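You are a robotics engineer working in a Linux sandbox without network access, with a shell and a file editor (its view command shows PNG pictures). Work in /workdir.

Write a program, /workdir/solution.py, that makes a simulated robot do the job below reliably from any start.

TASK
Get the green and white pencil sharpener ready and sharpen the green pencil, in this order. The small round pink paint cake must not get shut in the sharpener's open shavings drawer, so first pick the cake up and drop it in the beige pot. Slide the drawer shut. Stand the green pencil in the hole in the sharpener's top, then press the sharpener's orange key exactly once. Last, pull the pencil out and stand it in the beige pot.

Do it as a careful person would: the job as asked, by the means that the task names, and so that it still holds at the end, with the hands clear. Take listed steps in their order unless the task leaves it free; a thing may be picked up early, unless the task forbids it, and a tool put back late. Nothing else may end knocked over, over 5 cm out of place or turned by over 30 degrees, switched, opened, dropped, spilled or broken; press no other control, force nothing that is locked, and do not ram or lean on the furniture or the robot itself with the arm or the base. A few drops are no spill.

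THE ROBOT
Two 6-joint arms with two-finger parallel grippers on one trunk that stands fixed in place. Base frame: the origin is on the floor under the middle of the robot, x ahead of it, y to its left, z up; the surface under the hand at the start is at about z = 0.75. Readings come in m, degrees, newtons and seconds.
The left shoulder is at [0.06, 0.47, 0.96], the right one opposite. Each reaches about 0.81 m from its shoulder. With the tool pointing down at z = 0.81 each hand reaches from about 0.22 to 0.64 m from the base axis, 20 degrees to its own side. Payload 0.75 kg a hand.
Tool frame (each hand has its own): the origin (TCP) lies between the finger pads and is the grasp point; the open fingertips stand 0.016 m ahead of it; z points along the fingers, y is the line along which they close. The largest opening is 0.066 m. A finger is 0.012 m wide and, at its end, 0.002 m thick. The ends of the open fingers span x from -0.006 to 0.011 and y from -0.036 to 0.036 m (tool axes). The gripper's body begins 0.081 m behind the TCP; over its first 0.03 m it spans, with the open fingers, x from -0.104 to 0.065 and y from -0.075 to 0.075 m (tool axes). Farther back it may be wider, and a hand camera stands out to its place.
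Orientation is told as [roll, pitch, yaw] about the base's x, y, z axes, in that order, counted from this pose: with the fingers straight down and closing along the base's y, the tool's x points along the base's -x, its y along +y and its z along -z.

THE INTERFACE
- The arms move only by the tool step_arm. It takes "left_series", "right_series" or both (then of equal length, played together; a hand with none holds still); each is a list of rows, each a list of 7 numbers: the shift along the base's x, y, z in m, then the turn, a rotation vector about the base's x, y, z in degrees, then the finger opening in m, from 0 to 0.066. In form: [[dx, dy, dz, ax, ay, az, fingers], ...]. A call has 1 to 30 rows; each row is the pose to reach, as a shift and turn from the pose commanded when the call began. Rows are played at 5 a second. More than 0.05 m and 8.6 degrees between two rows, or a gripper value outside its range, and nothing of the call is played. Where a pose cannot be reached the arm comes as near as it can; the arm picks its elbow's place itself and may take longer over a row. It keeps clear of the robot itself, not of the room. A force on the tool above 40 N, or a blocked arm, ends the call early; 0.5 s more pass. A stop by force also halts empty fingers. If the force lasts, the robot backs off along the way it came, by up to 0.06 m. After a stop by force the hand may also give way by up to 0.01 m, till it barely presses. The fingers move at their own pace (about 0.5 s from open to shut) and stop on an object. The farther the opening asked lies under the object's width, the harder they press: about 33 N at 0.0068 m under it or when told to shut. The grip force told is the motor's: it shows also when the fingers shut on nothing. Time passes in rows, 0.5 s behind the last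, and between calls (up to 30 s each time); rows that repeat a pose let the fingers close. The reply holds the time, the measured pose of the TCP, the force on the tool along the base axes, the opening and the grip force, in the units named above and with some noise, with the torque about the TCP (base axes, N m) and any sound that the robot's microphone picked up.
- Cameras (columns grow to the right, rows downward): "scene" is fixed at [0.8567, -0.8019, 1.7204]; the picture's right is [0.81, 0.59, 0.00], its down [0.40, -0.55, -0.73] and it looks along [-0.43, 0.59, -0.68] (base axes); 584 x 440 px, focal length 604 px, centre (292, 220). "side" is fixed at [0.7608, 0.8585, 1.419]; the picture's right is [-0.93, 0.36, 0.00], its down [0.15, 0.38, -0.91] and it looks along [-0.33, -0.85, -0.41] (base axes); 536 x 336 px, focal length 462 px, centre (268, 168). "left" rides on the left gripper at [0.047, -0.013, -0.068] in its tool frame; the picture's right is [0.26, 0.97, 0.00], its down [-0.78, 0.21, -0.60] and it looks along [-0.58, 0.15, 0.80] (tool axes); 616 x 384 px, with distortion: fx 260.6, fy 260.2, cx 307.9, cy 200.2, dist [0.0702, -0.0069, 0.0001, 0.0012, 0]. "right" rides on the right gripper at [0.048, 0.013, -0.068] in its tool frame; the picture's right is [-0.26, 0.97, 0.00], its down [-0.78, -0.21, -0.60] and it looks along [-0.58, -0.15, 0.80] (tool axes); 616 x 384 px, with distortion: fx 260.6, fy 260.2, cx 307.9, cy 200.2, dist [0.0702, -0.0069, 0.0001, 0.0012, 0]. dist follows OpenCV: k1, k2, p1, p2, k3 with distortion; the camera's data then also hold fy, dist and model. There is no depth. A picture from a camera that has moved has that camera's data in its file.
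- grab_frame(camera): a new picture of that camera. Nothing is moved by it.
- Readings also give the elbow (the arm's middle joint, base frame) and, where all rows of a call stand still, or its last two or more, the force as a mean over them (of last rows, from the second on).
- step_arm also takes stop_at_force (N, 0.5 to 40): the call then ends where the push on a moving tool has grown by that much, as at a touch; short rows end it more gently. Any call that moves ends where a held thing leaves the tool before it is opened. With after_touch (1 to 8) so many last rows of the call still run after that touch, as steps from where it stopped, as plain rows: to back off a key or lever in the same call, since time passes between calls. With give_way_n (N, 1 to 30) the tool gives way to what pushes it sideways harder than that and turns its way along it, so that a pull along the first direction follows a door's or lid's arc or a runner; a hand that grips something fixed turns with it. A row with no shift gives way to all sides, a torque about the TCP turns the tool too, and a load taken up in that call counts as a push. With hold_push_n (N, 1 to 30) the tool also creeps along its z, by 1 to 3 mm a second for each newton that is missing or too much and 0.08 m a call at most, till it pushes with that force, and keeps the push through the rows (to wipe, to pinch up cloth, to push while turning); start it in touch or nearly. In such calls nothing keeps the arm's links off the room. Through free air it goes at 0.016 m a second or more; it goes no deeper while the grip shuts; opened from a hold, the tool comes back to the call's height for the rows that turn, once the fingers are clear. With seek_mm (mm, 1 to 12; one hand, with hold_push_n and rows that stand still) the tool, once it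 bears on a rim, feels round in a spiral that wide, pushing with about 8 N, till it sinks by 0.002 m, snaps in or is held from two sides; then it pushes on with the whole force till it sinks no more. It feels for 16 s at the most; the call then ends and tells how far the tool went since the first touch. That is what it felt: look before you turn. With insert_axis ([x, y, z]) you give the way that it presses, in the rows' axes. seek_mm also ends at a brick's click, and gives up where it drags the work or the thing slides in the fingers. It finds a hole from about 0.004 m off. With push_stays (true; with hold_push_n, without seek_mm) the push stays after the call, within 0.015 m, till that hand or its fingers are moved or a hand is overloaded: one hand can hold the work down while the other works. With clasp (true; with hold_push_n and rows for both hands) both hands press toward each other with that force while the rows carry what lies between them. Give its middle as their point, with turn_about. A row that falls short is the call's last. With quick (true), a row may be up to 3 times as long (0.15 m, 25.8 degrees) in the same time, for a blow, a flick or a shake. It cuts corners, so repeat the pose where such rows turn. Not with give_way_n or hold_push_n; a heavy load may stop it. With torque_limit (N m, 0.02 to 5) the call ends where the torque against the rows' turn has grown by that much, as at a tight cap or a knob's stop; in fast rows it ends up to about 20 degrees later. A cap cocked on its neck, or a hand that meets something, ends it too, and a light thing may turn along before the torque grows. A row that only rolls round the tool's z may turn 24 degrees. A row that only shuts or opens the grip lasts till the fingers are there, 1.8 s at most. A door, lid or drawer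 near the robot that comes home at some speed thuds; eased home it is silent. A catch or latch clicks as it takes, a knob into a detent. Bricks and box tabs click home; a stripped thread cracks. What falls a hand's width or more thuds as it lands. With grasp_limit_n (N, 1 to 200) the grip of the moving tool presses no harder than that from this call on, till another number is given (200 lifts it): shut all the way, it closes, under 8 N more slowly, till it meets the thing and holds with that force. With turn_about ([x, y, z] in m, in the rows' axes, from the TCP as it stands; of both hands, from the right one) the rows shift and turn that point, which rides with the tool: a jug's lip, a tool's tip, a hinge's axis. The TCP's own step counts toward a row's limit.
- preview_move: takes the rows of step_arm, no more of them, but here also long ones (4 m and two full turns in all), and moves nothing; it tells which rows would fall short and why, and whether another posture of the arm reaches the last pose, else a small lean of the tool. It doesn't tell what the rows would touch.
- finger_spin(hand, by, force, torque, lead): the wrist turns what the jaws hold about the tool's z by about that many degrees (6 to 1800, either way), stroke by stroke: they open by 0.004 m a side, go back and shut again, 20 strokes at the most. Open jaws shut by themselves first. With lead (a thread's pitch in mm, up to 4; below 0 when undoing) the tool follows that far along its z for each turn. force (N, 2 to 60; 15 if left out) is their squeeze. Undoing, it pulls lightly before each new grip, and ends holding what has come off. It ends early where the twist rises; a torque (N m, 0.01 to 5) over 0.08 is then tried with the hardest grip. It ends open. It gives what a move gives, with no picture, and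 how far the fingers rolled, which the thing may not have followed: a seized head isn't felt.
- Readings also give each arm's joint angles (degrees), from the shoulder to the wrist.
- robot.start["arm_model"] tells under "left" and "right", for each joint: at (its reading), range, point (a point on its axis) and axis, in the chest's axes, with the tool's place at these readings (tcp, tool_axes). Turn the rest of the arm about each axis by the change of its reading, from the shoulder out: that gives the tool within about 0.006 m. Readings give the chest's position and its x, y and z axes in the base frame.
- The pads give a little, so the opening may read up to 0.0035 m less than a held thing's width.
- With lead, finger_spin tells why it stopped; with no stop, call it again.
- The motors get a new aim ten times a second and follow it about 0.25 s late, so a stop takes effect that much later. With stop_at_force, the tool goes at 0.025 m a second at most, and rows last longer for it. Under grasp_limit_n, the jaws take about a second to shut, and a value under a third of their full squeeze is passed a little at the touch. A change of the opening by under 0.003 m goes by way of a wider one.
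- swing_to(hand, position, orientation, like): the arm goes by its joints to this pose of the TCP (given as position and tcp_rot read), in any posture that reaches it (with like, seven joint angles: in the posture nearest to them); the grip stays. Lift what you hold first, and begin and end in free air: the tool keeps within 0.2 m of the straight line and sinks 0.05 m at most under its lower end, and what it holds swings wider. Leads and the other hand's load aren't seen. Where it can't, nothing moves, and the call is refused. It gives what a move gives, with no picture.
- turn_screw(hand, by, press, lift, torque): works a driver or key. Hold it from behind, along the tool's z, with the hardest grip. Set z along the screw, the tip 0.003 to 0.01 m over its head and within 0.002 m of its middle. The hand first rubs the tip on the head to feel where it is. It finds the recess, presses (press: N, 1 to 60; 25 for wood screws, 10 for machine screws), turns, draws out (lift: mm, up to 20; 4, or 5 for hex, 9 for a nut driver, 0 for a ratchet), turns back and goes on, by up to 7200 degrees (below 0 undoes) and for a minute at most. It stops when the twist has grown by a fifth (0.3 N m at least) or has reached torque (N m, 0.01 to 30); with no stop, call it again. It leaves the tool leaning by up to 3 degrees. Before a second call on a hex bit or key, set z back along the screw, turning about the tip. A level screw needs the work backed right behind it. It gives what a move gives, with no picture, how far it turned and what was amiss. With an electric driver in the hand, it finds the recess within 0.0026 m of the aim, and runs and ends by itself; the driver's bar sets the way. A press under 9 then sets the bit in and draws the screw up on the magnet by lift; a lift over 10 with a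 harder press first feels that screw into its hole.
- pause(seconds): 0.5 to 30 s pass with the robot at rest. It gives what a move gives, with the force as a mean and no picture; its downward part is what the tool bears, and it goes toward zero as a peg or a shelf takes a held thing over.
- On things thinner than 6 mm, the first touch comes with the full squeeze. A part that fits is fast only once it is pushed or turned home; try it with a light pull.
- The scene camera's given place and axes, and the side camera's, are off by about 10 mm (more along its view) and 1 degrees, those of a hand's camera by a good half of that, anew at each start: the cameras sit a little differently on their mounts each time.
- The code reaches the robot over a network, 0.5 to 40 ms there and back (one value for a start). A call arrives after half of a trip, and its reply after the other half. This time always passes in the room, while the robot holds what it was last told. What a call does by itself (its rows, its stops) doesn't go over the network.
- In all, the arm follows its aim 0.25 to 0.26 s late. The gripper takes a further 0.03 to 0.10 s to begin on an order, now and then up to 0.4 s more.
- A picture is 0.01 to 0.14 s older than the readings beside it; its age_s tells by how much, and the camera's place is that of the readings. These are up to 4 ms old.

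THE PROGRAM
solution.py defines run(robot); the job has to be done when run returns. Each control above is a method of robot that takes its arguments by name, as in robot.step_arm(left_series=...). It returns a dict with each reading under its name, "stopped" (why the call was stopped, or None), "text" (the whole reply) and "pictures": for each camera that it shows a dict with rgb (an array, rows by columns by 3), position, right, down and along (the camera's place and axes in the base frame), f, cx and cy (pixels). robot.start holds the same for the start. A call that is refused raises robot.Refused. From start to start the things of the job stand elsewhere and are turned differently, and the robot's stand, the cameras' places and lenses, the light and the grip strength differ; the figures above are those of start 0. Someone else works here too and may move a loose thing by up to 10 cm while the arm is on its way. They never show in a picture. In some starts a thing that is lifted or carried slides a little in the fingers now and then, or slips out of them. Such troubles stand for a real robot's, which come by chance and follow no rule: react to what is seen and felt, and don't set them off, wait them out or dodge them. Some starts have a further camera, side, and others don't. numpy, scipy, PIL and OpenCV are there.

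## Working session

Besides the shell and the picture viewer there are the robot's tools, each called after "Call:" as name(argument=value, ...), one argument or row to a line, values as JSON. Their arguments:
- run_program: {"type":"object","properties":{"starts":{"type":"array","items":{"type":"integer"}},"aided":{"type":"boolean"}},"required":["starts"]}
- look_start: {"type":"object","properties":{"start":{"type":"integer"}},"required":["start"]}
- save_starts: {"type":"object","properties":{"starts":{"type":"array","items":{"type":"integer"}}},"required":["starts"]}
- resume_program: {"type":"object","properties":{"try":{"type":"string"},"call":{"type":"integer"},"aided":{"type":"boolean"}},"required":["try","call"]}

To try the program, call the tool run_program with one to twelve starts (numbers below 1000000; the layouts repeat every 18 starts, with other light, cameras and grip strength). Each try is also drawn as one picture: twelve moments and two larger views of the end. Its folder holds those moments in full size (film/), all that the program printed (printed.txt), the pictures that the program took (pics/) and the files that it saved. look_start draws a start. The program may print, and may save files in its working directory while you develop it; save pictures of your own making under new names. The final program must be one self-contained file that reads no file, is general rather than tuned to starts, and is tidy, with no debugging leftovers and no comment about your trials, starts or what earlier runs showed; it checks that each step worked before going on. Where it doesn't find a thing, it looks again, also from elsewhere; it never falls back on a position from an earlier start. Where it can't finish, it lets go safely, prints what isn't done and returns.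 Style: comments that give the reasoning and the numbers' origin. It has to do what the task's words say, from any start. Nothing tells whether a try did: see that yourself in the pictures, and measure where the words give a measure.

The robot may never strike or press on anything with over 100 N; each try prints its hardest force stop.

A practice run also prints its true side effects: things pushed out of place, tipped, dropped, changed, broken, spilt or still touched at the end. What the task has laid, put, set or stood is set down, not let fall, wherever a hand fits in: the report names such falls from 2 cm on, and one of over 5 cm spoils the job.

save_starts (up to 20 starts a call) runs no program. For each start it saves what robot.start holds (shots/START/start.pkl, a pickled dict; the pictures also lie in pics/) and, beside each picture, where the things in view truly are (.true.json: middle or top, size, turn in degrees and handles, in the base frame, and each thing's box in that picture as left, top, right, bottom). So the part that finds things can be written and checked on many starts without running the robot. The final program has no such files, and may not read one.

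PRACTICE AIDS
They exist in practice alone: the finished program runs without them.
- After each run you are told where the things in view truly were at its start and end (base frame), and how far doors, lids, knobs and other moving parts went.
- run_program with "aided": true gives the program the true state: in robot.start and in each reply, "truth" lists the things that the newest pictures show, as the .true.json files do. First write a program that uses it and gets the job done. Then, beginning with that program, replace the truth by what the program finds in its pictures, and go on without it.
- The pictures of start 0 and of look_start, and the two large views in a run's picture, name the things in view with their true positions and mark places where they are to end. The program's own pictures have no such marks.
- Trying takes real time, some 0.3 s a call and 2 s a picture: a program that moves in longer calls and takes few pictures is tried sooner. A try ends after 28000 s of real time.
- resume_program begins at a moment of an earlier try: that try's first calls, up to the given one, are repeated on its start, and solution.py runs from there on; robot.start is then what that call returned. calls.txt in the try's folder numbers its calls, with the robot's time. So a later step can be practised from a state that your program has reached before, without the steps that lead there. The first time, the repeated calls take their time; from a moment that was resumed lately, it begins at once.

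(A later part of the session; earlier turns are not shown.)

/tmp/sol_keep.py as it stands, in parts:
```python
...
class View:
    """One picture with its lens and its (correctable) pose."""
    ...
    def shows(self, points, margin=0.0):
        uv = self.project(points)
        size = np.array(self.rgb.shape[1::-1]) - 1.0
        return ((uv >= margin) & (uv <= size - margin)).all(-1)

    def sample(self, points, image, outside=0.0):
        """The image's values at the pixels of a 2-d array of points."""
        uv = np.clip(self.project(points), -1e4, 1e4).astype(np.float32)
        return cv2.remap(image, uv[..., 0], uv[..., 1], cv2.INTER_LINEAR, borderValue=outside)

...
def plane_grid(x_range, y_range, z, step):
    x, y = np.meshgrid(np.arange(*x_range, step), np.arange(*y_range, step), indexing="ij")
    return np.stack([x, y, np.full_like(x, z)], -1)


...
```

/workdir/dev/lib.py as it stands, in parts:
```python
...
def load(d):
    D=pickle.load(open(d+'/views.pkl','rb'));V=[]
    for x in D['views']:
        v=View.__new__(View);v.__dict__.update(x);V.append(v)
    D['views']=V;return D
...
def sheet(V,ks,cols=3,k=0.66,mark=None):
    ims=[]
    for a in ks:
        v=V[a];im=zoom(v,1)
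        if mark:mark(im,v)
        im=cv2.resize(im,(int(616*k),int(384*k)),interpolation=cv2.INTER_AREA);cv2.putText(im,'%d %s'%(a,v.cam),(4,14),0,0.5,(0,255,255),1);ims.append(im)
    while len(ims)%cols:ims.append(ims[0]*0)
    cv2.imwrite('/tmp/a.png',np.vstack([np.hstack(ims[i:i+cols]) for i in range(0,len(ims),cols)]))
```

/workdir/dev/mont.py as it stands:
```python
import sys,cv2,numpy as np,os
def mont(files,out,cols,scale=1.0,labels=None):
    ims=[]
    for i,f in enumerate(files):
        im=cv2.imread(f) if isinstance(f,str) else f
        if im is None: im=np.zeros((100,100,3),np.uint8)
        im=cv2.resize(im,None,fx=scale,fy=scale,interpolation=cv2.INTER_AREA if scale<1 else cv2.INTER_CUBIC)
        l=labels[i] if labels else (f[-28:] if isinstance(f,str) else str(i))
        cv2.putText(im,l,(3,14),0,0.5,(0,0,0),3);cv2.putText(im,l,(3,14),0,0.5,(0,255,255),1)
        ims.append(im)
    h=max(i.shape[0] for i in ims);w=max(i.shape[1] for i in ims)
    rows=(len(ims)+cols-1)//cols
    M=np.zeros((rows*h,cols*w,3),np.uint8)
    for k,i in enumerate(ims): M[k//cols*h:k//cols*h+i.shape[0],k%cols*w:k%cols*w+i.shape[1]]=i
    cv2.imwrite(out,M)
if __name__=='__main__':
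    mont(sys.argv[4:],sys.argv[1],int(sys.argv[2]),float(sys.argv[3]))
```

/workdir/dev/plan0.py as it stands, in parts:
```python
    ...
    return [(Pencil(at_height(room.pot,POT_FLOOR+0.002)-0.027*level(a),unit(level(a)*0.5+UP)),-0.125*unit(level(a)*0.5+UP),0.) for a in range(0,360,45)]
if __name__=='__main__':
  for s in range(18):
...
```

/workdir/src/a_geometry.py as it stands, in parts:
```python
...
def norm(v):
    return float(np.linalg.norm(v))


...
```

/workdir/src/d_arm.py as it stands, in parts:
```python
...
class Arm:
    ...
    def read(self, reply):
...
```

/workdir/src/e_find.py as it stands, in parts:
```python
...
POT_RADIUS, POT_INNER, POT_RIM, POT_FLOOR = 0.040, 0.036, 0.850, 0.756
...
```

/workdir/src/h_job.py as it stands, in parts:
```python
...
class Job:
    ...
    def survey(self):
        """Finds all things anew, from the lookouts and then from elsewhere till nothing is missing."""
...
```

```bash
cd /workdir; cat src/g_*; cat dev/tail.py
```

```text
# ----------------------------------------------------------------------------
# Choosing poses and routes
# ----------------------------------------------------------------------------
MIRROR = {"right": np.ones(6), "left": np.array([-1, 1, 1, -1, 1, -1])}
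PARKED = np.array([12.0, -21.0, 104.0, 0.0, 97.0, 12.0])     # the right hand high up beside the work
BACK_OFF = 0.045        # the last stretch to a thing is straight, and begins this far from it
CAKE_OPENING, PENCIL_OPENING = 0.058, 0.022     # 8 mm of play to each side
NO_WAY_ON = 20.0        # cost of a grasp that only serves to lay the thing down where it is handier

Choice = namedtuple("Choice", "cost arm pos axes")


def cheapest(choices):
    best = min(choices, key=lambda choice: choice.cost, default=None)
    return best if best is not None and np.isfinite(best.cost) else None


def best_of(arm, pos, axes, cost):
    k = int(np.argmin(cost))
    return Choice(cost[k], arm, pos[k], axes[k])


def yaws_and_tilts(tilts, rolls=(0.0,)):
    """Tool axes for all headings with these tilts and rolls, and the tilt of each."""
    options = [(yaw, tilt, roll) for yaw in range(-180, 180, 10) for tilt in tilts for roll in rolls]
    return (np.array([tool_axes(yaw, tilt) @ rot_z(roll) for yaw, tilt, roll in options]),
            np.array(options)[:, 1])


def tip_corner(axes, width, way, higher=0.0):
    """In the tool frame, the corner of the fingers that leads when they go this way, at their ends or `higher`."""
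    lead = np.clip((way @ axes) / 0.05, -1.0, 1.0)      # an edge square to the way leads with its middle
    size = np.array([TIP_HALF_WIDTH, width / 2.0 + 0.002]) + FLARE * higher
    return lead * np.r_[size, 0.0] + [0.0, 0.0, TIP_AHEAD - higher]


def down_to(pos, axes, width, floor):
    """These poses raised or lowered till the fingertips are at the height `floor`."""
    pos = pos.copy()
    pos[..., 2] = floor - (axes[..., 2, :] * tip_corner(axes, width, -UP)).sum(-1)
    return pos


def poses_holding(held, target, spins):
    """The tool's poses that put a pencil `held` in the tool frame at `target`, spun about itself."""
    def frame(along, side):
        side = unit(side - along * (side @ along))
        return np.column_stack([along, side, np.cross(along, side)])

    level_side = np.cross(UP + [1e-4, 0.0, 0.0], target.along)
    axes = frame(target.along, level_side) @ turning(spins, 1, 2) @ frame(held.along, np.array([0.0, 1.0, 0.0])).T
    return target.tip - axes @ held.tip, axes


def pull_out(pencil):
    """The move that takes a standing pencil out of the hole or the pot."""
    lowest = min(pencil.tip[2], pencil.tip[2] + PENCIL_LENGTH * pencil.along[2])
    return pencil.along / pencil.along[2] * max(KEY_TOP + 0.012 - lowest, 0.02)


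class Planner:
    """Rates many poses at once by the room that they leave to joint limits and to things."""

    def __init__(self, arms, room):
        self.arms, self.room = arms, room

    def rate(self, arm, axes, *stops, skip=(), loaded=False):
        """The cost of going straight through stops (positions, opening); infinite if it cannot be done."""
        postures = np.array([arm.kin.inverse(pos, axes) for pos, _ in stops])
        # With a straight wrist the forearm would have to spin; so would it between two unlike postures.
        room = np.minimum(arm.room(postures), np.abs(postures[..., 4]) - 13.0).min(0)
        able = (room > 2.0) & (np.ptp(postures, axis=0).max(-1) < 40.0)
        cost = np.where(able, 2.0 * np.maximum(1.0 - room / 12.0, 0.0) ** 2, np.inf)
        cost += np.abs(postures[0] - arm.q).sum(-1) / 1000.0       # of equals, the nearest
        # The straighter the elbow, the larger the force that the joints' friction feigns, up to a false stop.
        cost += (np.maximum(40.0 - postures[..., 2].min(0) + arm.kin.crank, 0.0) / 9.0) ** 2
        for q, (_, opening) in zip(postures, stops) if able.any() else ():
            balls = arm.balls(q[able], opening, loaded)
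            gap = self.room.gap(*balls, skip)
            cost[able] += np.where(gap > 0.0, 3.0 * np.maximum(1.0 - gap / 0.01, 0.0) ** 2, np.inf)
            cost[able] += 0.15 * self.room.clutter(*balls)
        return cost

    def route(self, arm, goal):
        """A path to this posture, or None; at both ends the arm swings up and outward as far as needed."""
        swings = [np.array([-out, -up, 0.0, 0.0, 0.0, 0.0]) * MIRROR[arm.side]
                  for out, up in ((0, 0), (0, 8), (0, 16), (0, 28), (18, 6), (35, 14))]
        options = [[arm.q + first, *between, goal + last] for first in swings for last in swings
                   for between in ([], [PARKED * MIRROR[arm.side]])]
        paths = [np.vstack([arm.q] + [arm.joint_path(a, b) for a, b in zip(stops, stops[1:]) if (a != b).any()])
                 for stops in ([arm.q, *waypoints, goal] for waypoints in options)]
        best, lowest = None, np.inf
        for path in sorted(paths, key=len):
            if 0.1 * len(path) > lowest:
                break
            balls = arm.balls(path, arm.width)
            gap = np.minimum(self.room.gap(*balls), arm.gap_to_other(*balls) - 0.005)
            if gap.min() < min(gap[0], gap[-1], 0.005) - 0.002 or arm.room(path).min() < min(arm.room(arm.q), 0.0):
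                continue
            cost = (0.1 + (np.maximum(0.03 - gap, 0.0) / 0.01) ** 2 + 0.3 * self.room.clutter(*balls)).sum()
            # Somebody may have moved the pot since the last look, so long ways go over its height.
            low = (balls[0][1:, :, 2] - balls[1]).min(1) < POT_RIM + 0.01
            cost += 30.0 * np.linalg.norm(np.diff(balls[0][:, 0, :2], axis=0), axis=1)[low].sum()
            if len(arm.load):       # what slips out beyond the table's edge is lost
                cost += 10.0 * np.maximum(balls[0][:, 0, 1] - self.room.table_end, 0.0).sum()
            if cost < lowest:
                best, lowest = path, cost
        return best

    # -- places to look from ---------------------------------------------------
    def viewpoints(self, arm, target, elevations, unlike, along):
        """A few unlike poses from which the camera sees the target past the other arm.

        They are on another side than the eyes `unlike`, and see a target that is a stick `along` from its side.
        """
        camera, camera_axes = arm.camera_in_tool
        sight = unit([-0.3, 0.0, 1.0])      # in the tool frame: just clear of the fingertips
        options = np.array([(azimuth, elevation, spin, distance) for azimuth in range(0, 360, 15)
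                            for elevation in elevations for spin in range(0, 360, 45) for distance in (0.22, 0.3)])
        axes = (turning(options[:, 0], 0, 1) @ turning(90.0 + options[:, 1], 2, 0) @ turning(options[:, 2], 0, 1)
                @ shortest_turn(sight, UP))
        rays = axes @ sight
        eyes = target - rays * options[:, 3:]
        pos = eyes - axes @ camera
        # Better are poses that are near and that show much of the weave.
        cost = self.rate(arm, axes, (pos - 0.015 * UP, OPEN)) + 3.0 * options[:, 3] + (axes @ camera_axes)[:, 2, 2]
        postures = arm.kin.inverse(pos, axes)
        axis = UP if along is None else along
        beside = np.cross(rays, axis)
        size = np.linalg.norm(beside, axis=1) + 1e-6
        cost += 6.0 * np.maximum(0.7 - size, 0.0) * (along is not None)
        for eye in unlike:
            apart = np.linalg.norm(np.cross(beside, unit(np.cross(target - eye, axis))), axis=1) / size
            cost += 3.0 * np.maximum(0.8 - apart, 0.0)
        able = np.isfinite(cost)
        if able.any():
            gap = arm.gap_to_other(*arm.balls(postures[able], OPEN))
            centres, radii = arm.other.balls(arm.other.q, arm.other.width, loaded=False)
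            between = np.linspace(target, eyes[able], 12, axis=1)[:, :, None]
            free = (np.linalg.norm(between - centres, axis=-1) - radii).min((1, 2))
            cost[able] += np.where(gap > 0.025, 100.0 * np.maximum(0.025 - free, 0.0), np.inf)
            cost[able] += 25.0 * np.maximum(0.09 - gap, 0.0)
        choices = []
        while len(choices) < 4 and np.isfinite(cost).any():
            choices.append(best_of(arm, pos, axes, cost))
            cost[np.abs(postures - postures[cost.argmin()]).max(1) < 30.0] = np.inf
        return choices

    # -- the cake ----------------------------------------------------------------
    def cake_grasp(self):
        """The grasp that is best for taking the cake and for bringing it to the pot."""
        top = self.room.cake
        axes, tilt = yaws_and_tilts(np.arange(-30.0, 46.0, 7.5))
        back = -axes[:, :, 2]
        pos = down_to(top + 0.012 * back, axes, 2.0 * CAKE_RADIUS, top[2] - CAKE_HEIGHT + 0.002)
        choices = []
        for arm in self.arms.values():
            cost = self.rate(arm, axes, (pos + BACK_OFF * back, OPEN), (pos + 0.02 * back, CAKE_OPENING),
                             (pos, CAKE_OPENING), skip=["cake"])
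            onward = min(self.cake_release(arm, np.array([0.0, 0.0, 0.012])).cost, NO_WAY_ON)
            choices.append(best_of(arm, pos, axes, cost + (tilt / 35.0) ** 2 + onward))
        return cheapest(choices)

    def cake_release(self, arm, held):
        """As low in the pot's mouth as the fingers fit. `held` is the cake's middle in the tool frame."""
        axes, tilt = yaws_and_tilts(np.arange(-30.0, 76.0, 15.0))
        choices = []
        for height in (-0.01, 0.0, 0.01, 0.025):
            pos = self.room.pot + height * UP - axes @ held
            cost = self.rate(arm, axes, (pos + BACK_OFF * UP, 0.052), (pos, 0.052), skip=["cake"])
            choices.append(best_of(arm, pos, axes, cost + (tilt / 50.0) ** 2 + 60.0 * height))
        return min(choices, key=lambda choice: choice.cost)

    # -- the pencil --------------------------------------------------------------
    def pencil_put(self, arm, held, places):
        """The best way to bring the held pencil to one of the places (pencil, way in, cost)."""
        spins = np.arange(0.0, 360.0, 7.5)
        pos, axes = (np.concatenate(part) for part in zip(*(poses_holding(held, place[0], spins) for place in places)))
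        way_in, extra = (np.repeat([place[k] for place in places], len(spins), axis=0) for k in (1, 2))
        cost = extra + self.rate(arm, axes, (pos - way_in, 0.01), (pos, PENCIL_OPENING),
                                 (pos - BACK_OFF * axes[:, :, 2], PENCIL_OPENING), skip=["pencil"])
        return best_of(arm, pos, axes, cost), places[int(np.argmin(cost)) // len(spins)]

    def pencil_grasp(self, places):
        """The grasp that is best for taking the pencil and for bringing it to one of the places."""
        pencil = self.room.pencil
        lying = is_lying(pencil)
        spins = np.add.outer([0.0, 180.0], np.arange(-21.0, 22.0, 7.0)).ravel() if lying else np.arange(0.0, 360.0, 7.5)
        options = []
        for arm, reach, pitch, flip in product(self.arms.values(), (0.1, 0.115, 0.13, 0.145),
                                               np.arange(-40.0, 61.0, 10.0), (1.0, -1.0)):
            # The grip is `reach` from the tip; with a pitch above zero the fingers point toward the tip.
            along = -np.array([flip * np.cos(np.radians(pitch)), 0.0, np.sin(np.radians(pitch))])
            held = Pencil(np.array([0.0, 0.0, 0.013 if lying else 0.006]) - reach * along, along)
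            pos, axes = poses_holding(held, pencil, spins)
            back = -axes[:, :, 2]
            cost = (pitch / 45.0) ** 2 + ((reach - 0.12) / 0.03) ** 2
            if lying:
                # Aimed 2 mm too low, the soft arm rests its fingertips on the table, below the pencil's middle.
                floor = (pencil.tip + reach * pencil.along)[2] - PENCIL_RADIUS - 0.002
                pos = down_to(pos, axes, 2.0 * PENCIL_RADIUS, floor)
                # Leaning sideways lifts one fingertip over the pencil's middle.
                cost = cost + (axes[:, 2, 1] / 0.17) ** 2 + np.where(back[:, 2] > 0.65, 0.0, np.inf)
            out = pos + (0.02 * back if lying else pull_out(pencil))
            cost = cost + self.rate(arm, axes, (pos + BACK_OFF * back, OPEN), (pos, PENCIL_OPENING),
                                    (out, PENCIL_OPENING), skip=["pencil"])
            options.append((best_of(arm, pos, axes, cost), held))
        best = None
        for grasp, held in sorted(options, key=lambda option: option[0].cost):
            if grasp.cost >= (np.inf if best is None else best.cost):
                break
            total = grasp._replace(cost=grasp.cost + min(self.pencil_put(grasp.arm, held, places)[0].cost, NO_WAY_ON))
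            best = cheapest([total] if best is None else [best, total])
        return best

    def lay_down(self, arm, flat):
        """A free place in both hands' reach for the load, which lies flat when the tool has the axes `flat`."""
        spots = plane_grid((0.33, 0.46), (-0.15, 0.06), TABLE, 0.04).reshape(-1, 3)
        axes = np.repeat(turning(np.arange(0.0, 360.0, 15.0), 0, 1) @ flat, len(spots), axis=0)
        middle = np.tile(spots, (24, 1))
        pos = down_to(middle - axes @ arm.load[:, :3].mean(0), axes, arm.width, TABLE + 0.002)
        # Things that roll are best left far from the table's edge.
        cost = 20.0 * np.maximum(middle[:, 1] - self.room.table_end + 0.12, 0.0)
        cost += self.rate(arm, axes, (pos + BACK_OFF * UP, OPEN), (pos + 0.025 * UP, OPEN), loaded=True)
        return cheapest([best_of(arm, pos, axes, cost + self.rate(arm, axes, (pos, arm.width + 0.016)))])

    # -- pushing with the shut fingers ---------------------------------------------
    def poke(self, start, end, skip, higher=0.0):
        """The pose with the fingers' leading corner at `start`, from which it can go on to `end`."""
        way = unit(end - start)
        axes, tilt = yaws_and_tilts(np.arange(0.0, 56.0, 5.0), rolls=(0.0, 90.0, -90.0))
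        pos = start - (axes @ tip_corner(axes, 0.0, way, higher)[..., None])[..., 0]
        # Fingers that point across the push would meet the thing with their flanks, not their tips.
        aslant = np.maximum(0.3 - axes[:, :, 2] @ way, 0.0) * 20.0
        return cheapest(best_of(arm, pos, axes, aslant + (tilt / 30.0) ** 2 + self.rate(
            arm, axes, (pos + 0.04 * UP - 0.02 * axes[:, :, 2], OPEN), (pos, 0.0), (pos + end - start, 0.0), skip=skip))
            for arm in self.arms.values())


import pickle,traceback,time
np.set_printoptions(precision=4,suppress=True,linewidth=200)
_run=run;LOG=dict(views=[],events=[]);JOB=[]
def now():return max(a.reply['time'] for a in JOB[0].arms.values())
def mm(x):return np.round(np.asarray(x)*1e3,1)
def note(*a):
    line='%.0f v%d '%(now(),len(LOG['views']))+' '.join(str(x) for x in a);LOG['events'].append(line);open('notes.txt','a').write(line+'\n')
def hook(cls,name,after=None,before=None):
    f=getattr(cls,name)
    def g(self,*a,**k):
        if before:before(self,*a,**k)
        r=f(self,*a,**k)
        if after:after(self,r,*a,**k)
        return r
    setattr(cls,name,g)
def _look(j,v,arm=None):
    v.cam=arm.side if arm else 'scene';v.q={s:a.q.copy() for s,a in j.arms.items()};v.poses={s:a.pose for s,a in j.arms.items()};v.t=now()
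    LOG['views'].append(dict(v.__dict__))
    if not v.located:note('unlocated',v.cam)
hook(Job,'look',_look)
hook(Arm,'read',before=lambda a,reply:setattr(a,'reply',reply))
hook(Job,'__init__',lambda j,r,robot:JOB.append(j))
hook(Job,'survey',lambda j,r:note('survey','cake',j.room.cake,'pot',j.room.pot,j.room.sharpener,j.room.pencil))
for n in('drop_cake','shut_drawer','stand_pencil_in_hole','press_key','stand_pencil_in_pot','lay_down'):hook(Job,n,before=lambda j,*a,n=n:note('>>',n))
def _d(c):
    if c is None:return None
    z=c.axes[:,2];return '%s c%.1f t%d h%d'%(c.arm.side[0],c.cost,np.degrees(np.arccos(-z[2])),heading(z)),c.pos
hook(Job,'approach',before=lambda j,c,o:note('approach',_d(c)))
hook(Job,'take',lambda j,r,p,g,*a:note('took',mm(g.arm.pose[0]-g.pos),'w',mm(g.arm.width)))
hook(Job,'hold_pencil',lambda j,h,arm,p:note('held',mm(h.tip),h.along,'tip',p.tip,'hole',j.room.sharpener.hole))
hook(Job,'shut_drawer',lambda j,r,**k:note('sharpener',j.room.sharpener))
hook(Job,'update_pot',lambda j,r,v:note('pot',r,j.room.pot))
hook(Job,'see_standing_pencil',lambda j,r,least:note('standing',j.room.pencil))
hook(Arm,'settle',lambda a,r,p,ax,tolerance=0,point=np.zeros(3),**k:note('  settled',a.side[0],mm(a.pose[0]+a.pose[1]@point-p-ax@point)))
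def _f0(a,path,**k):a.q0=a.q.copy()
hook(Arm,'follow',lambda a,r,path,**k:open('moves.txt','a').write('%.0f %s n%d want %s err %s push %s F %s w %.1f %s\n'%(now(),a.side[0],len(path),(path[-1]-a.q0).round(2),(a.q-path[-1]).round(2),np.where(path[-1]>a.q0,a.push[1],a.push[0]).round(2),a.reply[a.side+'_force'],a.width*1e3,[t.get('now') for t in a.reply.get('truth',[]) if 'drawer' in t['name'] or 'key' in t['name']])),before=_f0)
_play=Arm._play
def _p(a,aims):
    try:_play(a,aims)
    finally:
        s={k:v for k,v in a.reply.items() if 'heard' in k and v}
        if s:note('SOUND',s)
Arm._play=_p
_si=Setback.__init__
def _s(self,*a):
    _si(self,*a);note('SETBACK',*a)
Setback.__init__=_s
def run(robot):
    try:_run(robot)
    finally:
        for a in JOB[0].arms.values():note(a.side,a.offsets.round(2),mm(a.kin.shoulder-a.told.shoulder),a.mount.round(1),len(a.shots))
        LOG['weave']=JOB[0].weave.origin;LOG['start']={k:v for k,v in robot.start.items() if k!='pictures'}
        pickle.dump(LOG,open('views.pkl','wb'))
# ---- injected drops, aided runs only
_tr=Job.travel;CNT=dict(n=0,done=False)
def _travel(j,arm,goal):
    if 'truth' in j.robot.start and not CNT['done']:
        kind=int(round(abs(j.robot.start['left_position'][0])*1e4))%4
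        held=arm if len(arm.load) else arm.other if len(arm.other.load) else None
        phase=None if held is None else 'cake' if len(held.load)==1 else 'pot' if j.key_pressed else 'hole'
        if (kind,phase,held is arm) in((0,'cake',True),(1,'hole',True),(2,'hole',False),(3,'pot',True)):
            CNT['done']=True;path=j.plan.route(arm,goal);arm.follow(path[:len(path)//2+1],learn=False)
            note('INJECT',kind,held.pose[0]);held._step([[0.]*6+[0.066]]*3);held._step([[0.]*6+[0.]]*3);raise Setback('injected slip')
    _tr(j,arm,goal)
Job.travel=_travel
```

```bash
cd /workdir; sed -n 1,260p src/h_*
```

```text
# ----------------------------------------------------------------------------
# The job
# ----------------------------------------------------------------------------
# Postures, 0.25 m and more over the table, whose pictures cover it and turn each joint enough to calibrate it.
LOOKOUTS = {"right": [(48, 0, 86, 0, 94, 48), (53, 0, 100, 5, 78, -45), (40, 11, 88, -3, 72, -125),
                      (50, 22, 74, 15, 68, 100), (30, -11, 112, -3, 66, 100), (44, 22, 66, -20, 80, 22)],
            "left": [(-62, 24, 60, 0, 92, -35), (-62, 19, 78, -12, 73, 50), (-52, 24, 70, -10, 72, 115),
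                     (-54, 29, 67, 12, 62, -75), (-38, 22, 64, -7, 78, 16)]}
SEARCH_SPOTS = [np.array([x, y, TABLE + 0.04]) for x in (0.42, 0.58, 0.27) for y in (-0.1, 0.08, -0.3)]
CAKE_WIDTHS, PENCIL_WIDTHS = (0.034, 0.046), (0.0025, 0.0105)   # as read: the pads give by up to 3.5 mm
MOVED = 0.006           # a thing seen farther than this from its known place has been moved
ON_LINE = np.array([0.001, 0.001, 0.003])       # the pencil's tip has to be right sideways more than in height
SHARPENING = 5.0        # seconds that the sharpener is left to work
TRIES = 4               # of a step, each from a fresh survey
ROUNDS = 7              # of looking and correcting, before a thing is put in its place


class Job:
    def __init__(self, robot):
        self.robot = robot
        self.arms = {side: Arm(robot, side) for side in ("right", "left")}
        self.arms["right"].other, self.arms["left"].other = self.arms["left"], self.arms["right"]
        self.weave, self.room = Weave(), Room()
        self.plan = Planner(self.arms, self.room)
        self.scene = None           # the fixed camera's first located picture
        self.surveyed = False
        self.missed_at = None       # where a last look before touching a thing did not find it
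        self.flat = None            # tool axes at which the present load lies flat
        self.cake_in_pot = None     # once it has been seen there: its place from the pot's middle
        self.drawer_pushed = self.drawer_caught = self.key_pressed = False

    # -- looking -----------------------------------------------------------------
    def look(self, arm=None):
        """A picture from this hand, or from the fixed camera, with its true pose."""
        camera = arm.side if arm else "scene"
        view = View(self.robot.grab_frame(camera=camera)["pictures"][camera])
        if arm:
            arm.place(view)
            # Four pictures calibrate an arm to within a few millimetres.
            if self.weave.locate(view, doubt=5 if len(arm.shots) < 4 else 0):
                arm.calibrate(view)
                self.room.slab = SLAB_AHEAD + max(each.kin.shoulder[0] for each in self.arms.values())
        elif self.scene:
            view.pos, view.axes = self.scene.pos, self.scene.axes
            self.weave.locate(view, doubt=0)
            view.pos, view.axes = self.scene.pos, self.scene.axes
        elif self.weave.locate(view, doubt=5):
            self.scene = view
        if view.located:
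            self.room.carve(self.weave, view)
        return view

    def look_at(self, target, elevations=(45, 60, 75), unlike=(), along=None):
        """A picture of the target from an empty hand, from another side than the views `unlike`."""
        free = [arm for arm in self.arms.values() if not len(arm.load)]
        eyes = [view.pos for view in unlike]
        for _ in range(2):
            choices = [choice for arm in free for choice in self.plan.viewpoints(arm, target, elevations, eyes, along)]
            for _, arm, pos, axes in sorted(choices, key=lambda choice: choice.cost):
                arm.grip(OPEN)
                path = self.plan.route(arm, arm.kin.inverse(pos, axes))
                if path is not None:
                    arm.follow(path)
                    return self.look(arm)
            for arm in free:        # one hand may be in the other's way
                self.park(arm)
        raise Setback("no place to look from")

    def watch(self, finder, target, least=0, elevations=(45, 60, 75), along=None):
        """What the finder finds in the fixed camera's picture and `least` or more from near the target."""
        views, scene = [], None
        while True:
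            if len(views) >= least:
                scene = scene or self.look()
                found = finder(views + [scene] * bool(self.scene))
                if found is not None or len(views) == least + 2:
                    return found
            unlike = views + [self.scene] * (bool(self.scene) and least < 2)
            views.append(self.look_at(target, elevations, unlike, along))

    def survey(self):
        """Finds all things anew, from the lookouts and then from elsewhere till nothing is missing."""
        room = self.room
        self.clear_hands()
        room.empty[:] = False
        views = [self.look()]
        for side, arm in self.arms.items():
            for posture in LOOKOUTS[side]:
                self.travel(arm, posture)
                views.append(self.look(arm))
            self.park(arm)
        if min(len(arm.shots) for arm in self.arms.values()) < 4:
            raise Setback("the table's weave was not made out")
        views = [view for view in views if view.located]
        finders = {"pot": find_pot, "sharpener": find_sharpener, "pencil": find_pencil}
        if self.cake_in_pot is None:
            finders["cake"] = self.find_cake_anywhere
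        room.cake = None
        for looks, spot in enumerate(SEARCH_SPOTS + [None]):
            for name in list(finders):
                found = finders[name](views)
                if found is not None:
                    setattr(room, name, found)
                    del finders[name]
            if not finders:
                self.surveyed = True
                return
            if spot is None:
                raise Setback("not found: " + ", ".join(finders))
            if "pot" in finders and looks < 2:      # parts of its rim tell where to look for the whole
                spot = likeliest_pot(views, 0.35)[0]
            views.append(self.look_at(spot, (60, 75)))

    def find_cake_anywhere(self, views):
        cake = find_cake(views)
        if cake is None and self.room.pot is not None:
            cake = find_cake_in_pot(self.look_at(self.room.pot, (90,)), self.room.pot)
        return cake

    # -- moving ------------------------------------------------------------------
    def travel(self, arm, posture):
        path = self.plan.route(arm, np.asarray(posture, float))
        if path is None:
            raise Setback("no free route for the %s arm" % arm.side)
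        arm.follow(path)

    def park(self, arm):
        goal = PARKED * MIRROR[arm.side]
        if np.abs(arm.q - goal).max() > 10.0:
            self.travel(arm, goal)

    def make_room(self, arm, pos, axes):
        """Parks the other arm if it would be in the way of this pose."""
        if arm.gap_to_other(*arm.balls(arm.solve(pos, axes), arm.width)) < 0.03:
            self.park(arm.other)

    def approach(self, choice, offset):
        """Clears the way and brings the chosen hand to `offset` from the chosen pose."""
        if choice is None or not np.isfinite(choice.cost):
            raise Setback("no hand gets there")
        self.park(choice.arm.other)
        self.travel(choice.arm, choice.arm.kin.inverse(choice.pos + offset, choice.axes))

    def insist(self, is_there, place):
        """Gives up if a last look misses a thing, unless a survey has already proved such a look wrong."""
        if not is_there and (self.missed_at is None or norm(place - self.missed_at) > MOVED):
            self.missed_at = place
            raise Setback("a thing is no longer where it was")
        self.missed_at = None

    def take(self, place, grasp, opening, widths, is_there):
        """Closes the hand on a thing, after a last look at it from just in front."""
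        if grasp is None:
            raise Setback("no grasp is in reach")
        _, arm, pos, axes = grasp
        back = -axes[:, 2]
        arm.grip(OPEN)
        self.approach(grasp, BACK_OFF * back)
        self.insist(is_there(self.look(arm)), place)
        arm.grip(opening)
        arm.move_line(pos + 0.012 * back, axes, step=0.01)
        arm.settle(pos + 0.012 * back, axes)
        arm.move_line(pos, axes, step=0.004, learn=False)
        # A finger that rests on the table holds a leaning hand up; nearly shut, the hand gets lower.
        for width in (widths[1] + 0.002, 0.0):
            arm.settle(pos, axes, tries=2, learn=False)
            arm.grip(width)
        self.check_grip(arm, widths)
        return arm

    @staticmethod
    def check_grip(arm, widths):
        if not widths[0] < arm.width < widths[1]:
            raise Setback("the fingers do not hold it")

    def let_go(self, arm, opening, way_out):
        arm.grip(opening)
        arm.load = arm.load[:0]
        self.make_room(arm, arm.pose[0] + way_out, arm.pose[1])
        arm.move_line(arm.pose[0] + way_out, step=0.012, learn=False)

    def lay_down(self, arm):
        """Lays what the hand holds on the table, after lifting it out of whatever it may be in."""
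        pos, axes = arm.pose
        load = pos + arm.load[:, :3] @ axes.T
        lowest = load[load[:, 2].argmin()]
        within = min(norm((lowest - mouth)[:2]) for mouth in (self.room.pot, self.room.sharpener.hole)) < 0.05
        arm.move_line(pos + UP * max(within * (KEY_TOP + 0.015 - lowest[2]), 0.02), step=0.008, learn=False)
        place = self.plan.lay_down(arm, self.flat)
        self.approach(place, BACK_OFF * UP)
        arm.move_line(place.pos, place.axes, step=0.008, learn=False)
        self.let_go(arm, min(arm.width + 0.016, OPEN), BACK_OFF * UP)

    def clear_hands(self):
        """Gets both hands up and empty, whatever they were doing."""
        for arm in self.arms.values():
            arm.grip(arm.opening)
            if arm.width < PENCIL_WIDTHS[0]:
                arm.load = arm.load[:0]
            if not len(arm.load) and self.room.gap(*arm.balls(arm.q, arm.width)) < 0.02:
                self.let_go(arm, min(max(arm.opening, arm.width + 0.016), OPEN), -BACK_OFF * arm.pose[1][:, 2])
        for arm in sorted(self.arms.values(), key=lambda arm: len(arm.load)):
            if len(arm.load):
                self.lay_down(arm)
            self.park(arm)
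            arm.grip(OPEN)
            arm.anchor()

    # -- step 1: the cake --------------------------------------------------------
    def drop_cake(self):
        room = self.room
        if norm((room.cake - room.pot)[:2]) > POT_INNER:
            def is_there(view):
                seen = find_cake([view], room.cake[2])
                return seen is not None and norm(seen - room.cake) < 0.004

            arm = self.take(room.cake, self.plan.cake_grasp(), CAKE_OPENING, CAKE_WIDTHS, is_there)
            pos, self.flat = arm.pose
            held = (room.cake - CAKE_HEIGHT / 2.0 * UP - pos) @ self.flat
            arm.load, room.cake = np.array([[*held, CAKE_RADIUS]]), None
            arm.move_line(pos - BACK_OFF * self.flat[:, 2], step=0.012)
            for _ in range(ROUNDS):
                release = self.plan.cake_release(arm, held)
                self.approach(release, BACK_OFF * UP)
                before = room.pot
                if not self.watch(lambda views: self.update_pot(views) or None, before):
                    raise Setback("the pot is out of sight")
                if norm(room.pot - before) < MOVED:
                    break
            else:
                raise Setback("the pot does not stay in one place")
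            arm.move_line(release.pos + 0.025 * UP, release.axes, step=0.01)
            arm.settle(release.pos + 0.025 * UP, release.axes, tolerance=0.002)
            arm.move_line(release.pos, release.axes, step=0.008)
            self.check_grip(arm, CAKE_WIDTHS)
            self.let_go(arm, 0.052, BACK_OFF * UP)
        cake = find_cake_in_pot(self.look_at(room.pot, (90,)), room.pot)
        if cake is None:
            raise Setback("the cake is not to be seen in the pot")
        room.cake, self.cake_in_pot = None, cake - room.pot

    # -- step 2: the drawer ------------------------------------------------------
    def get_set(self, poke):
        """Brings the shut fingers to the start of a push, after a last look at the sharpener."""
        if poke is None:
            raise Setback("no hand gets there")
        _, arm, pos, axes = poke
        arm.grip(OPEN)
        self.approach(poke, 0.04 * UP - 0.02 * axes[:, 2])
        hole = self.room.sharpener.hole
        self.insist(find_hole([self.look(arm), self.look()], hole) is not None, hole)
        arm.grip(0.0)
        arm.move_line(pos, axes, step=0.01)
        arm.settle(pos, axes)
        return arm

    @staticmethod
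    def push_till_click(arm, poke, shifts, step):
```

```bash
cd /workdir; sed -n 261,500p src/h_*
```

```text
        """Pushes on from the start of a poke, only ever farther, and no more once something has clicked."""
        clicks = arm.clicks
        for shift in shifts:
            if arm.clicks == clicks:
                arm.move_line(poke.pos + shift, poke.axes, step=step, learn=False, relax=False)

    def drawer_is_shut(self):
        """The pictures are good to 3 mm; once the catch has clicked they only have to rule out a rebound."""
        return self.drawer_pushed and self.room.sharpener.drawer < (0.006 if self.drawer_caught else 0.003)

    def shut_drawer(self):
        if self.drawer_is_shut():
            return
        hole, front, out = self.room.sharpener
        tab = at_height(hole, TAB_TOP - 0.002) + front * TAB_END
        stroke = max(out, 0.0) + 0.012
        # The tab is thin, so the fingers reach well down past it and push with their flank.
        poke = self.plan.poke(tab + stroke * front, tab - 0.003 * front, ["tab", "drawer"], higher=0.011)
        arm = self.get_set(poke)
        clicks = arm.clicks
        # By stages, with the height put right on the way; the soft arm has to be sent a little too far.
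        stages = [0.5 * stroke] + [stroke + beyond for beyond in (-0.006, 0.003, 0.007, 0.011)]
        self.push_till_click(arm, poke, [-stage * front for stage in stages], 0.005)
        self.drawer_pushed, self.room.sharpener = True, Sharpener(hole, front, 0.0)
        # Level at first, so as not to drag the drawer out again.
        arm.move_line(arm.pose[0] + 0.02 * front, poke.axes, step=0.008, learn=False)
        arm.move_line(arm.pose[0] - 0.03 * poke.axes[:, 2], learn=False)
        self.drawer_caught |= arm.clicks > clicks
        self.room.sharpener = self.watch(lambda views: find_sharpener(views, hole), tab, least=1)
        if self.room.sharpener is None or not self.drawer_is_shut():
            raise Setback("the drawer is not seen to be shut")

    # -- steps 3 and 5: the pencil -------------------------------------------------
    def hold_pencil(self, arm, pencil):
        """Notes how the hand holds the pencil that is seen there."""
        pos, axes = arm.pose
        held = Pencil((pencil.tip - pos) @ axes, pencil.along @ axes)
        stations = np.linspace(0.004, PENCIL_LENGTH, 12)[:, None]
        arm.load = np.c_[held.tip + stations * held.along, np.full(len(stations), PENCIL_RADIUS)]
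        self.flat = rot_y(180.0) @ shortest_turn(held.along, held.along * [1.0, 0.0, 0.0])
        return held

    def take_pencil(self, places):
        pencil = self.room.pencil
        grasp = self.plan.pencil_grasp(places)

        def is_there(view):
            return pencil_is_at(view, pencil, pencil.tip + pencil.along * ((grasp.pos - pencil.tip) @ pencil.along))

        arm = self.take(pencil.tip + PENCIL_LENGTH * pencil.along, grasp, PENCIL_OPENING, PENCIL_WIDTHS, is_there)
        held, self.room.pencil = self.hold_pencil(arm, pencil), None
        way = -BACK_OFF * grasp.axes[:, 2] if is_lying(pencil) else pull_out(pencil)
        arm.move_line(arm.pose[0] + way, step=0.008, learn=False)
        self.check_grip(arm, PENCIL_WIDTHS)
        return arm, held

    def update_hole(self, views):
        hole = find_hole(views, self.room.sharpener.hole)
        if hole is None:
            return False
        self.room.sharpener = self.room.sharpener._replace(hole=hole)
        # Each hand's picture is shifted till it has the top at this very place, so its own error drops out.
        for view in views:
            own = find_hole([view], hole) if view.taken else None
            if own is not None and norm(own - hole) < 0.004:
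                view.pos = view.pos + hole - own
        return True

    def update_pot(self, views):
        if any(pot_is_at(view, self.room.pot) for view in views):
            return True
        # Its rim is best seen from above; one picture is too little to tell a new place.
        pot = find_pot(views + [self.look_at(self.room.pot, (60, 75), views)])
        if pot is not None:
            self.room.pot = pot
        return pot is not None

    def see_held_pencil(self, arm, held, update_place, least):
        """Measures the held pencil, and in the same pictures the place where it is to go."""
        pos, axes = arm.pose

        def finder(views):
            ends = find_green_stick(views) if update_place(views) else None
            if ends is None:
                return None
            ends = ends[np.argsort(ends[:, 2])]
            along = unit(ends[1] - ends[0])
            in_hand = norm(np.cross(pos + 0.008 * axes[:, 2] - ends[0], along)) < 0.025
            return Pencil(ends[0] - along * PENCIL_CONE, along) if in_hand else None

        pencil = self.watch(finder, pos + axes @ held.tip + 0.02 * UP, least, (25, 40, 55), axes @ held.along)
        self.check_grip(arm, PENCIL_WIDTHS)
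        if pencil is None:
            raise Setback("the held pencil or its place was not made out")
        return self.hold_pencil(arm, pencil)

    def bring_pencil(self, arm, held, places, update_place, tolerance):
        """Brings the pencil to the mouth of one of the places, and looks till it is truly there."""
        # The fixed camera and one hand's picture are good to 3 mm; for less it takes two of the hand's.
        least = 1 if tolerance > 0.003 else 2
        extra = 0.035       # at first with room for a pencil that has slid in the fingers
        for _ in range(ROUNDS):
            put, (_, way_in, _) = self.plan.pencil_put(arm, held, places())
            if not np.isfinite(put.cost):
                raise Setback("held like this, the pencil cannot be brought there")
            hover = put.pos - way_in + extra * UP
            if turn_between(put.axes, arm.pose[1]) > 12.0 or norm(hover - arm.pose[0]) > 0.06:
                self.approach(put, hover - put.pos)
            else:
                self.make_room(arm, hover, put.axes)
                arm.move_line(hover, put.axes, step=0.008)
                arm.settle(hover, put.axes, ON_LINE, held.tip)
            held = self.see_held_pencil(arm, held, update_place, least)
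            again = self.plan.pencil_put(arm, held, places())
            if not extra and np.isfinite(again[0].cost):
                put, (target, way_in, _) = again
                pos, axes = arm.pose
                off = pos + axes @ held.tip - target.tip + way_in
                if norm(off * [1.0, 1.0, 0.4]) < tolerance and turn_between(put.axes, axes) < 12.0:
                    return put, held, way_in
            extra = 0.0
        raise Setback("the pencil does not come to the right place")

    def hole_places(self):
        return [(Pencil(at_height(self.room.sharpener.hole, HOLE_BOTTOM), UP), (HOLE_BOTTOM - SHARPENER_TOP - 0.012) * UP, 0.0)]

    def pencil_in_hole(self):
        tip, along = self.room.pencil
        return along[2] > 0.9 and norm(tip - at_height(self.room.sharpener.hole, HOLE_BOTTOM)) < 0.012

    def see_standing_pencil(self, least):
        tip, along = self.room.pencil
        self.room.pencil = self.watch(find_pencil, tip + 0.115 * along, least, (30, 45), along)
        if self.room.pencil is None:
            raise Setback("the pencil is out of sight")

    def stand_pencil_in_hole(self):
        if self.pencil_in_hole():
            return
        arm, held = self.take_pencil(self.hole_places())
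        for _ in range(3):
            put, held, way_in = self.bring_pencil(arm, held, self.hole_places, self.update_hole, 0.003)
            if self.lower_pencil(arm, held, put, way_in, shares=(0.0, 0.2, 0.5, 0.75, 1.0)):
                break
        else:
            raise Setback("the pencil does not go into the hole")
        self.room.pencil = self.hole_places()[0][0]
        self.let_go(arm, PENCIL_OPENING, -BACK_OFF * put.axes[:, 2])
        self.see_standing_pencil(least=1)
        if not self.pencil_in_hole():
            raise Setback("the pencil does not stand in the hole")

    def lower_pencil(self, arm, held, put, way_in, shares):
        """Goes in by stages. Where the tip stays behind it has struck something; then it backs out."""
        self.make_room(arm, put.pos, put.axes)
        for share in shares:
            pos = put.pos - (1.0 - share) * way_in
            free = share < 0.25
            arm.move_line(pos, put.axes, step=0.005, learn=free)
            arm.settle(pos, put.axes, ON_LINE if free else 2.0 * ON_LINE, held.tip, tries=5 if free else 1, learn=free)
            if (pos - arm.pose[0]) @ unit(way_in) > 0.006:
                arm.move_line(put.pos - way_in, put.axes, step=0.008, learn=False)
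                return False
        return True

    def pot_places(self):
        """The pencil leans, as it will when let go, with its tip at the wall and if it can be beside the cake."""
        places = []
        for way in map(level, range(0, 360, 45)):
            along = unit(UP + 0.5 * way)
            on_cake = norm((self.cake_in_pot + 0.027 * way)[:2]) < CAKE_RADIUS + 0.008
            tip = at_height(self.room.pot - 0.027 * way, POT_FLOOR + 0.002 + CAKE_HEIGHT * on_cake)
            places.append((Pencil(tip, along), along / along[2] * (tip[2] - POT_RIM - 0.02), 1.5 * on_cake))
        return places

    def pencil_in_pot(self):
        tip, along = self.room.pencil
        return along[2] > 0.6 and tip[2] < POT_RIM - 0.05 and norm((tip - self.room.pot)[:2]) < POT_RADIUS + 0.005

    def stand_pencil_in_pot(self):
        if self.pencil_in_pot():
            return
        if self.pencil_in_hole():       # it has play there, and may lean another way since the key was pressed
            self.see_standing_pencil(least=2)
        arm, held = self.take_pencil(self.pot_places())
        put, held, way_in = self.bring_pencil(arm, held, self.pot_places, self.update_pot, 0.005)
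        self.lower_pencil(arm, held, put, way_in, shares=(0.0, 0.5, 0.85, 1.0))
        self.room.pencil = Pencil(put.pos + put.axes @ held.tip, put.axes @ held.along)
        self.let_go(arm, PENCIL_OPENING, -BACK_OFF * put.axes[:, 2])
        self.see_standing_pencil(least=2)
        if not self.pencil_in_pot():
            raise Setback("the pencil does not stand in the pot")

    # -- step 4: the key -----------------------------------------------------------
    def press_key(self):
        if self.key_pressed:
            return
        self.stand_pencil_in_hole()
        hole, front, _ = self.room.sharpener
        key = at_height(hole + KEY_OFFSET * front, KEY_TOP)
        poke = self.plan.poke(key + 0.008 * UP, key - KEY_TRAVEL * UP, ["key", "top"])
        arm = self.get_set(poke)
        clicks = arm.clicks
        try:
            # The arm gives a millimetre for about 1.5 N, so this presses the key home with 10 to 20 N.
            self.push_till_click(arm, poke, [-(0.008 + depth) * UP for depth in (0.011, 0.015)], 0.003)
            arm.move_line(poke.pos + 0.02 * UP - 0.02 * poke.axes[:, 2], poke.axes, learn=False)
        finally:
            self.key_pressed = arm.clicks > clicks
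        if not self.key_pressed:
            raise Setback("the key did not click")
        self.robot.pause(seconds=SHARPENING)

    def attempt(self, step):
        """Runs a step, after each setback anew from a fresh survey. Returns whether it was done."""
        for _ in range(TRIES):
            try:
                if not self.surveyed:
                    self.survey()
                step()
                return True
            except (Setback, self.robot.Refused) as setback:
                print("setback:", setback)
                self.surveyed = False
        return False


def run(robot):
    job = Job(robot)
    steps = [("drop the cake in the pot", job.drop_cake), ("shut the drawer", job.shut_drawer),
             ("stand the pencil in the hole", job.stand_pencil_in_hole), ("press the key", job.press_key),
             ("stand the pencil in the pot", job.stand_pencil_in_pot)]
    while steps and job.attempt(steps[0][1]):
        steps.pop(0)
    job.surveyed = True
    if not job.attempt(job.clear_hands):
        steps.append(("clear the hands", job.clear_hands))
    print("not done: " + "; ".join(name for name, _ in steps) if steps else "done")
```

```bash
cd /workdir; ls runs | tail -40; cat runs/022_start107/notes.txt | cut -c1-200 | head -70
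```

```text
012_start12
012_start3
013_start12
014_start10
014_start3
015_start36
015_start37
015_start38
015_start40
016_start41
017_start42
017_start44
017_start45
017_start47
017_start49
018_start50
018_start51
018_start52
018_start53
018_start67
019_start11
019_start15
019_start6
019_start8
020_start62
021_start100
021_start101
021_start102
021_start103
021_start104
021_start105
021_start106
021_start107
021_start108
021_start109
021_start110
021_start111
022_start100
022_start103
022_start107
84 v12 survey cake [0.486  0.0901 0.7611] pot [ 0.26   -0.2021  0.85  ] Sharpener(hole=array([ 0.6143, -0.0166,  0.866 ]), front=array([-0.9997, -0.0236,  0.    ]), drawer=np.float64(0.055500000000000
84 v12 >> drop_cake
91 v12 approach ('l c3.2 t7 h-130', array([0.487 , 0.0913, 0.7677]))
97 v13 unlocated left
97 v13 SETBACK a thing is no longer where it was
176 v25 survey cake [0.5666 0.0773 0.7608] pot [ 0.2606 -0.2021  0.85  ] Sharpener(hole=array([ 0.6143, -0.0166,  0.866 ]), front=array([-0.9997, -0.0236,  0.    ]), drawer=np.float64(0.05550000000000
176 v25 >> drop_cake
182 v25 approach ('l c4.3 t30 h-29', array([0.5614, 0.0803, 0.7677]))
203 v26   settled l [ 0.2 -0.4  0.1]
207 v26   settled l [1.6 0.8 0.4]
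210 v26   settled l [-0.2  0.4 -0.7]
211 v26 took [-0.5 -0.1 -0.6] w 40.2
213 v26 approach ('l c1.7 t45 h-80', array([ 0.2592, -0.1921,  0.8694]))
223 v27 pot True [ 0.2606 -0.2021  0.85  ]
224 v27   settled l [-0.7  0.1 -0.4]
241 v28 SETBACK the cake is not to be seen in the pot
419 v59 SETBACK not found: cake
598 v90 SETBACK not found: cake
607 v90 right [-0.05 -0.08  0.01  0.26  0.85 -4.03] [ 5.   4.1 -0.9] [-3.1  1.8 11.7 -0.1 -0.2 -0.2] 63
607 v90 left [-1.44  0.51  0.02  5.72  0.32  0.62] [ 0.5 -3.3  0.8] [ 0.1 -4.2  9.5 -0.3  0.4  0.3] 21
```

```bash
cd /workdir; cat > dev/t40.py <<'E'
exec(open('dev/lib.py').read())
import re
# all top-down pot views of all runs
out=[]
for d in sorted(glob.glob('runs/0*')):
    if not os.path.exists(d+'/views.pkl') or not os.path.exists(d+'/notes.txt'):continue
    try:D=load(d)
    except Exception as e:continue
    N=open(d+'/notes.txt').read()
    pots=[(int(m.group(1)),np.array(m.group(2).split(),float)) for m in re.finditer(r'v(\d+) (?:survey.*? pot|pot True) \[([^\]]*)\]',N)]
    if not pots:continue
    m=re.search(r'v(\d+) >> shut_drawer',N);k=int(m.group(1))-1 if m else None
    for i,v in enumerate(D['views']):
        if v.cam=='scene':continue
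        c=[p for n,p in pots if n<=i];pot=c[-1] if c else pots[0][1]
        off=norm((v.pos-pot)[:2])/max(v.pos[2]-pot[2],1e-3)
        if off<0.2 and v.shows(pot,30):
            out.append((d,i,k,pot,v))
print(len(out))
pickle.dump([(d,i,k,pot,v.__dict__) for d,i,k,pot,v in out],open('/tmp/potviews.pkl','wb'))
for d,i,k,pot,v in out:print(d[5:],i,k,v.located,end=' | ')
E
python3 dev/t40.py
```

```text
95
008_start7 14 None True | 008_start7 27 None True | 008_start7 29 None True | 008_start7 31 None True | 008_start7 33 None True | 008_start7 35 None True | 008_start7 37 None True | 008_start7 39 None True | 008_start7 41 None True | 008_start7 43 None True | 008_start7 45 None True | 008_start7 58 None True | 008_start7 60 None True | 008_start7 62 None True | 008_start7 64 None True | 008_start7 66 None True | 008_start7 68 None True | 008_start7 70 None True | 008_start7 72 None True | 008_start7 74 None True | 008_start7 76 None True | 009_start7 14 14 True | 010_start7 14 14 True | 013_start12 1 15 True | 013_start12 15 15 True | 013_start12 38 15 True | 014_start10 15 15 True | 014_start3 2 28 True | 014_start3 28 28 True | 015_start36 14 14 True | 015_start37 28 28 True | 015_start38 28 28 True | 015_start40 14 14 True | 016_start41 14 14 True | 017_start42 14 14 True | 017_start44 14 14 True | 017_start45 14 14 True | 017_start47 14 14 True | 017_start49 14 14 True | 018_start50 14 14 True | 018_start51 1 27 True | 018_start51 14 27 True | 018_start51 27 27 True | 018_start52 14 14 True | 018_start53 1 48 True | 018_start53 22 48 True | 018_start53 36 48 True | 018_start53 47 48 True | 018_start53 48 48 True | 018_start67 14 14 True | 019_start11 14 14 True | 019_start11 94 14 True | 019_start15 1 14 True | 019_start15 14 14 True | 019_start15 21 14 True | 019_start6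 27 27 True | 019_start8 14 14 True | 020_start62 14 14 True | 021_start100 14 14 True | 021_start101 14 14 True | 021_start102 14 14 True | 021_start103 14 14 True | 021_start104 14 14 True | 021_start105 1 14 True | 021_start105 14 14 True | 021_start106 15 15 True | 021_start107 27 27 True | 021_start108 14 14 True | 021_start109 14 14 True | 021_start110 1 14 True | 021_start110 14 14 True | 021_start111 14 14 True | 022_start100 14 14 True | 022_start103 14 14 True | 022_start107 27 None True | 022_start107 40 None True | 022_start107 42 None True | 022_start107 44 None True | 022_start107 46 None True | 022_start107 48 None True | 022_start107 50 None True | 022_start107 52 None True | 022_start107 54 None True | 022_start107 56 None True | 022_start107 58 None True | 022_start107 71 None True | 022_start107 73 None True | 022_start107 75 None True | 022_start107 77 None True | 022_start107 79 None True | 022_start107 81 None True | 022_start107 83 None True | 022_start107 85 None True | 022_start107 87 None True | 022_start107 89 None True | 
```

```bash
cd /workdir; cat > dev/t41.py <<'E'
exec(open('dev/lib.py').read())
L=[]
for d,i,k,pot,x in pickle.load(open('/tmp/potviews.pkl','rb')):
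    v=View.__new__(View);v.__dict__.update(x)
    if '008_' in d and i>14:continue
    if '022_start107' in d and i>44:continue
    L.append((d,i,k,pot,v))
if __name__=='__main__':
    ims=[]
    for d,i,k,pot,v in L:
        g=plane_grid((pot[0]-.05,pot[0]+.05),(pot[1]-.05,pot[1]+.05),POT_FLOOR+0.006,0.0007)
        im=v.sample(g,v.rgb)[...,::-1].copy()
        im=(255*(im/255.)**0.7).astype(np.uint8)
        cv2.putText(im,'%s %d%s'%(d[5:].replace('_start','/'),i,'*' if i==k else ''),(2,10),0,0.35,(0,255,255),1)
        ims.append(im)
    c=10
    while len(ims)%c:ims.append(ims[0]*0)
    cv2.imwrite('/tmp/a.png',np.vstack([np.hstack(ims[i:i+c]) for i in range(0,len(ims),c)]))
E
python3 dev/t41.py
```

```text
(no output)
```

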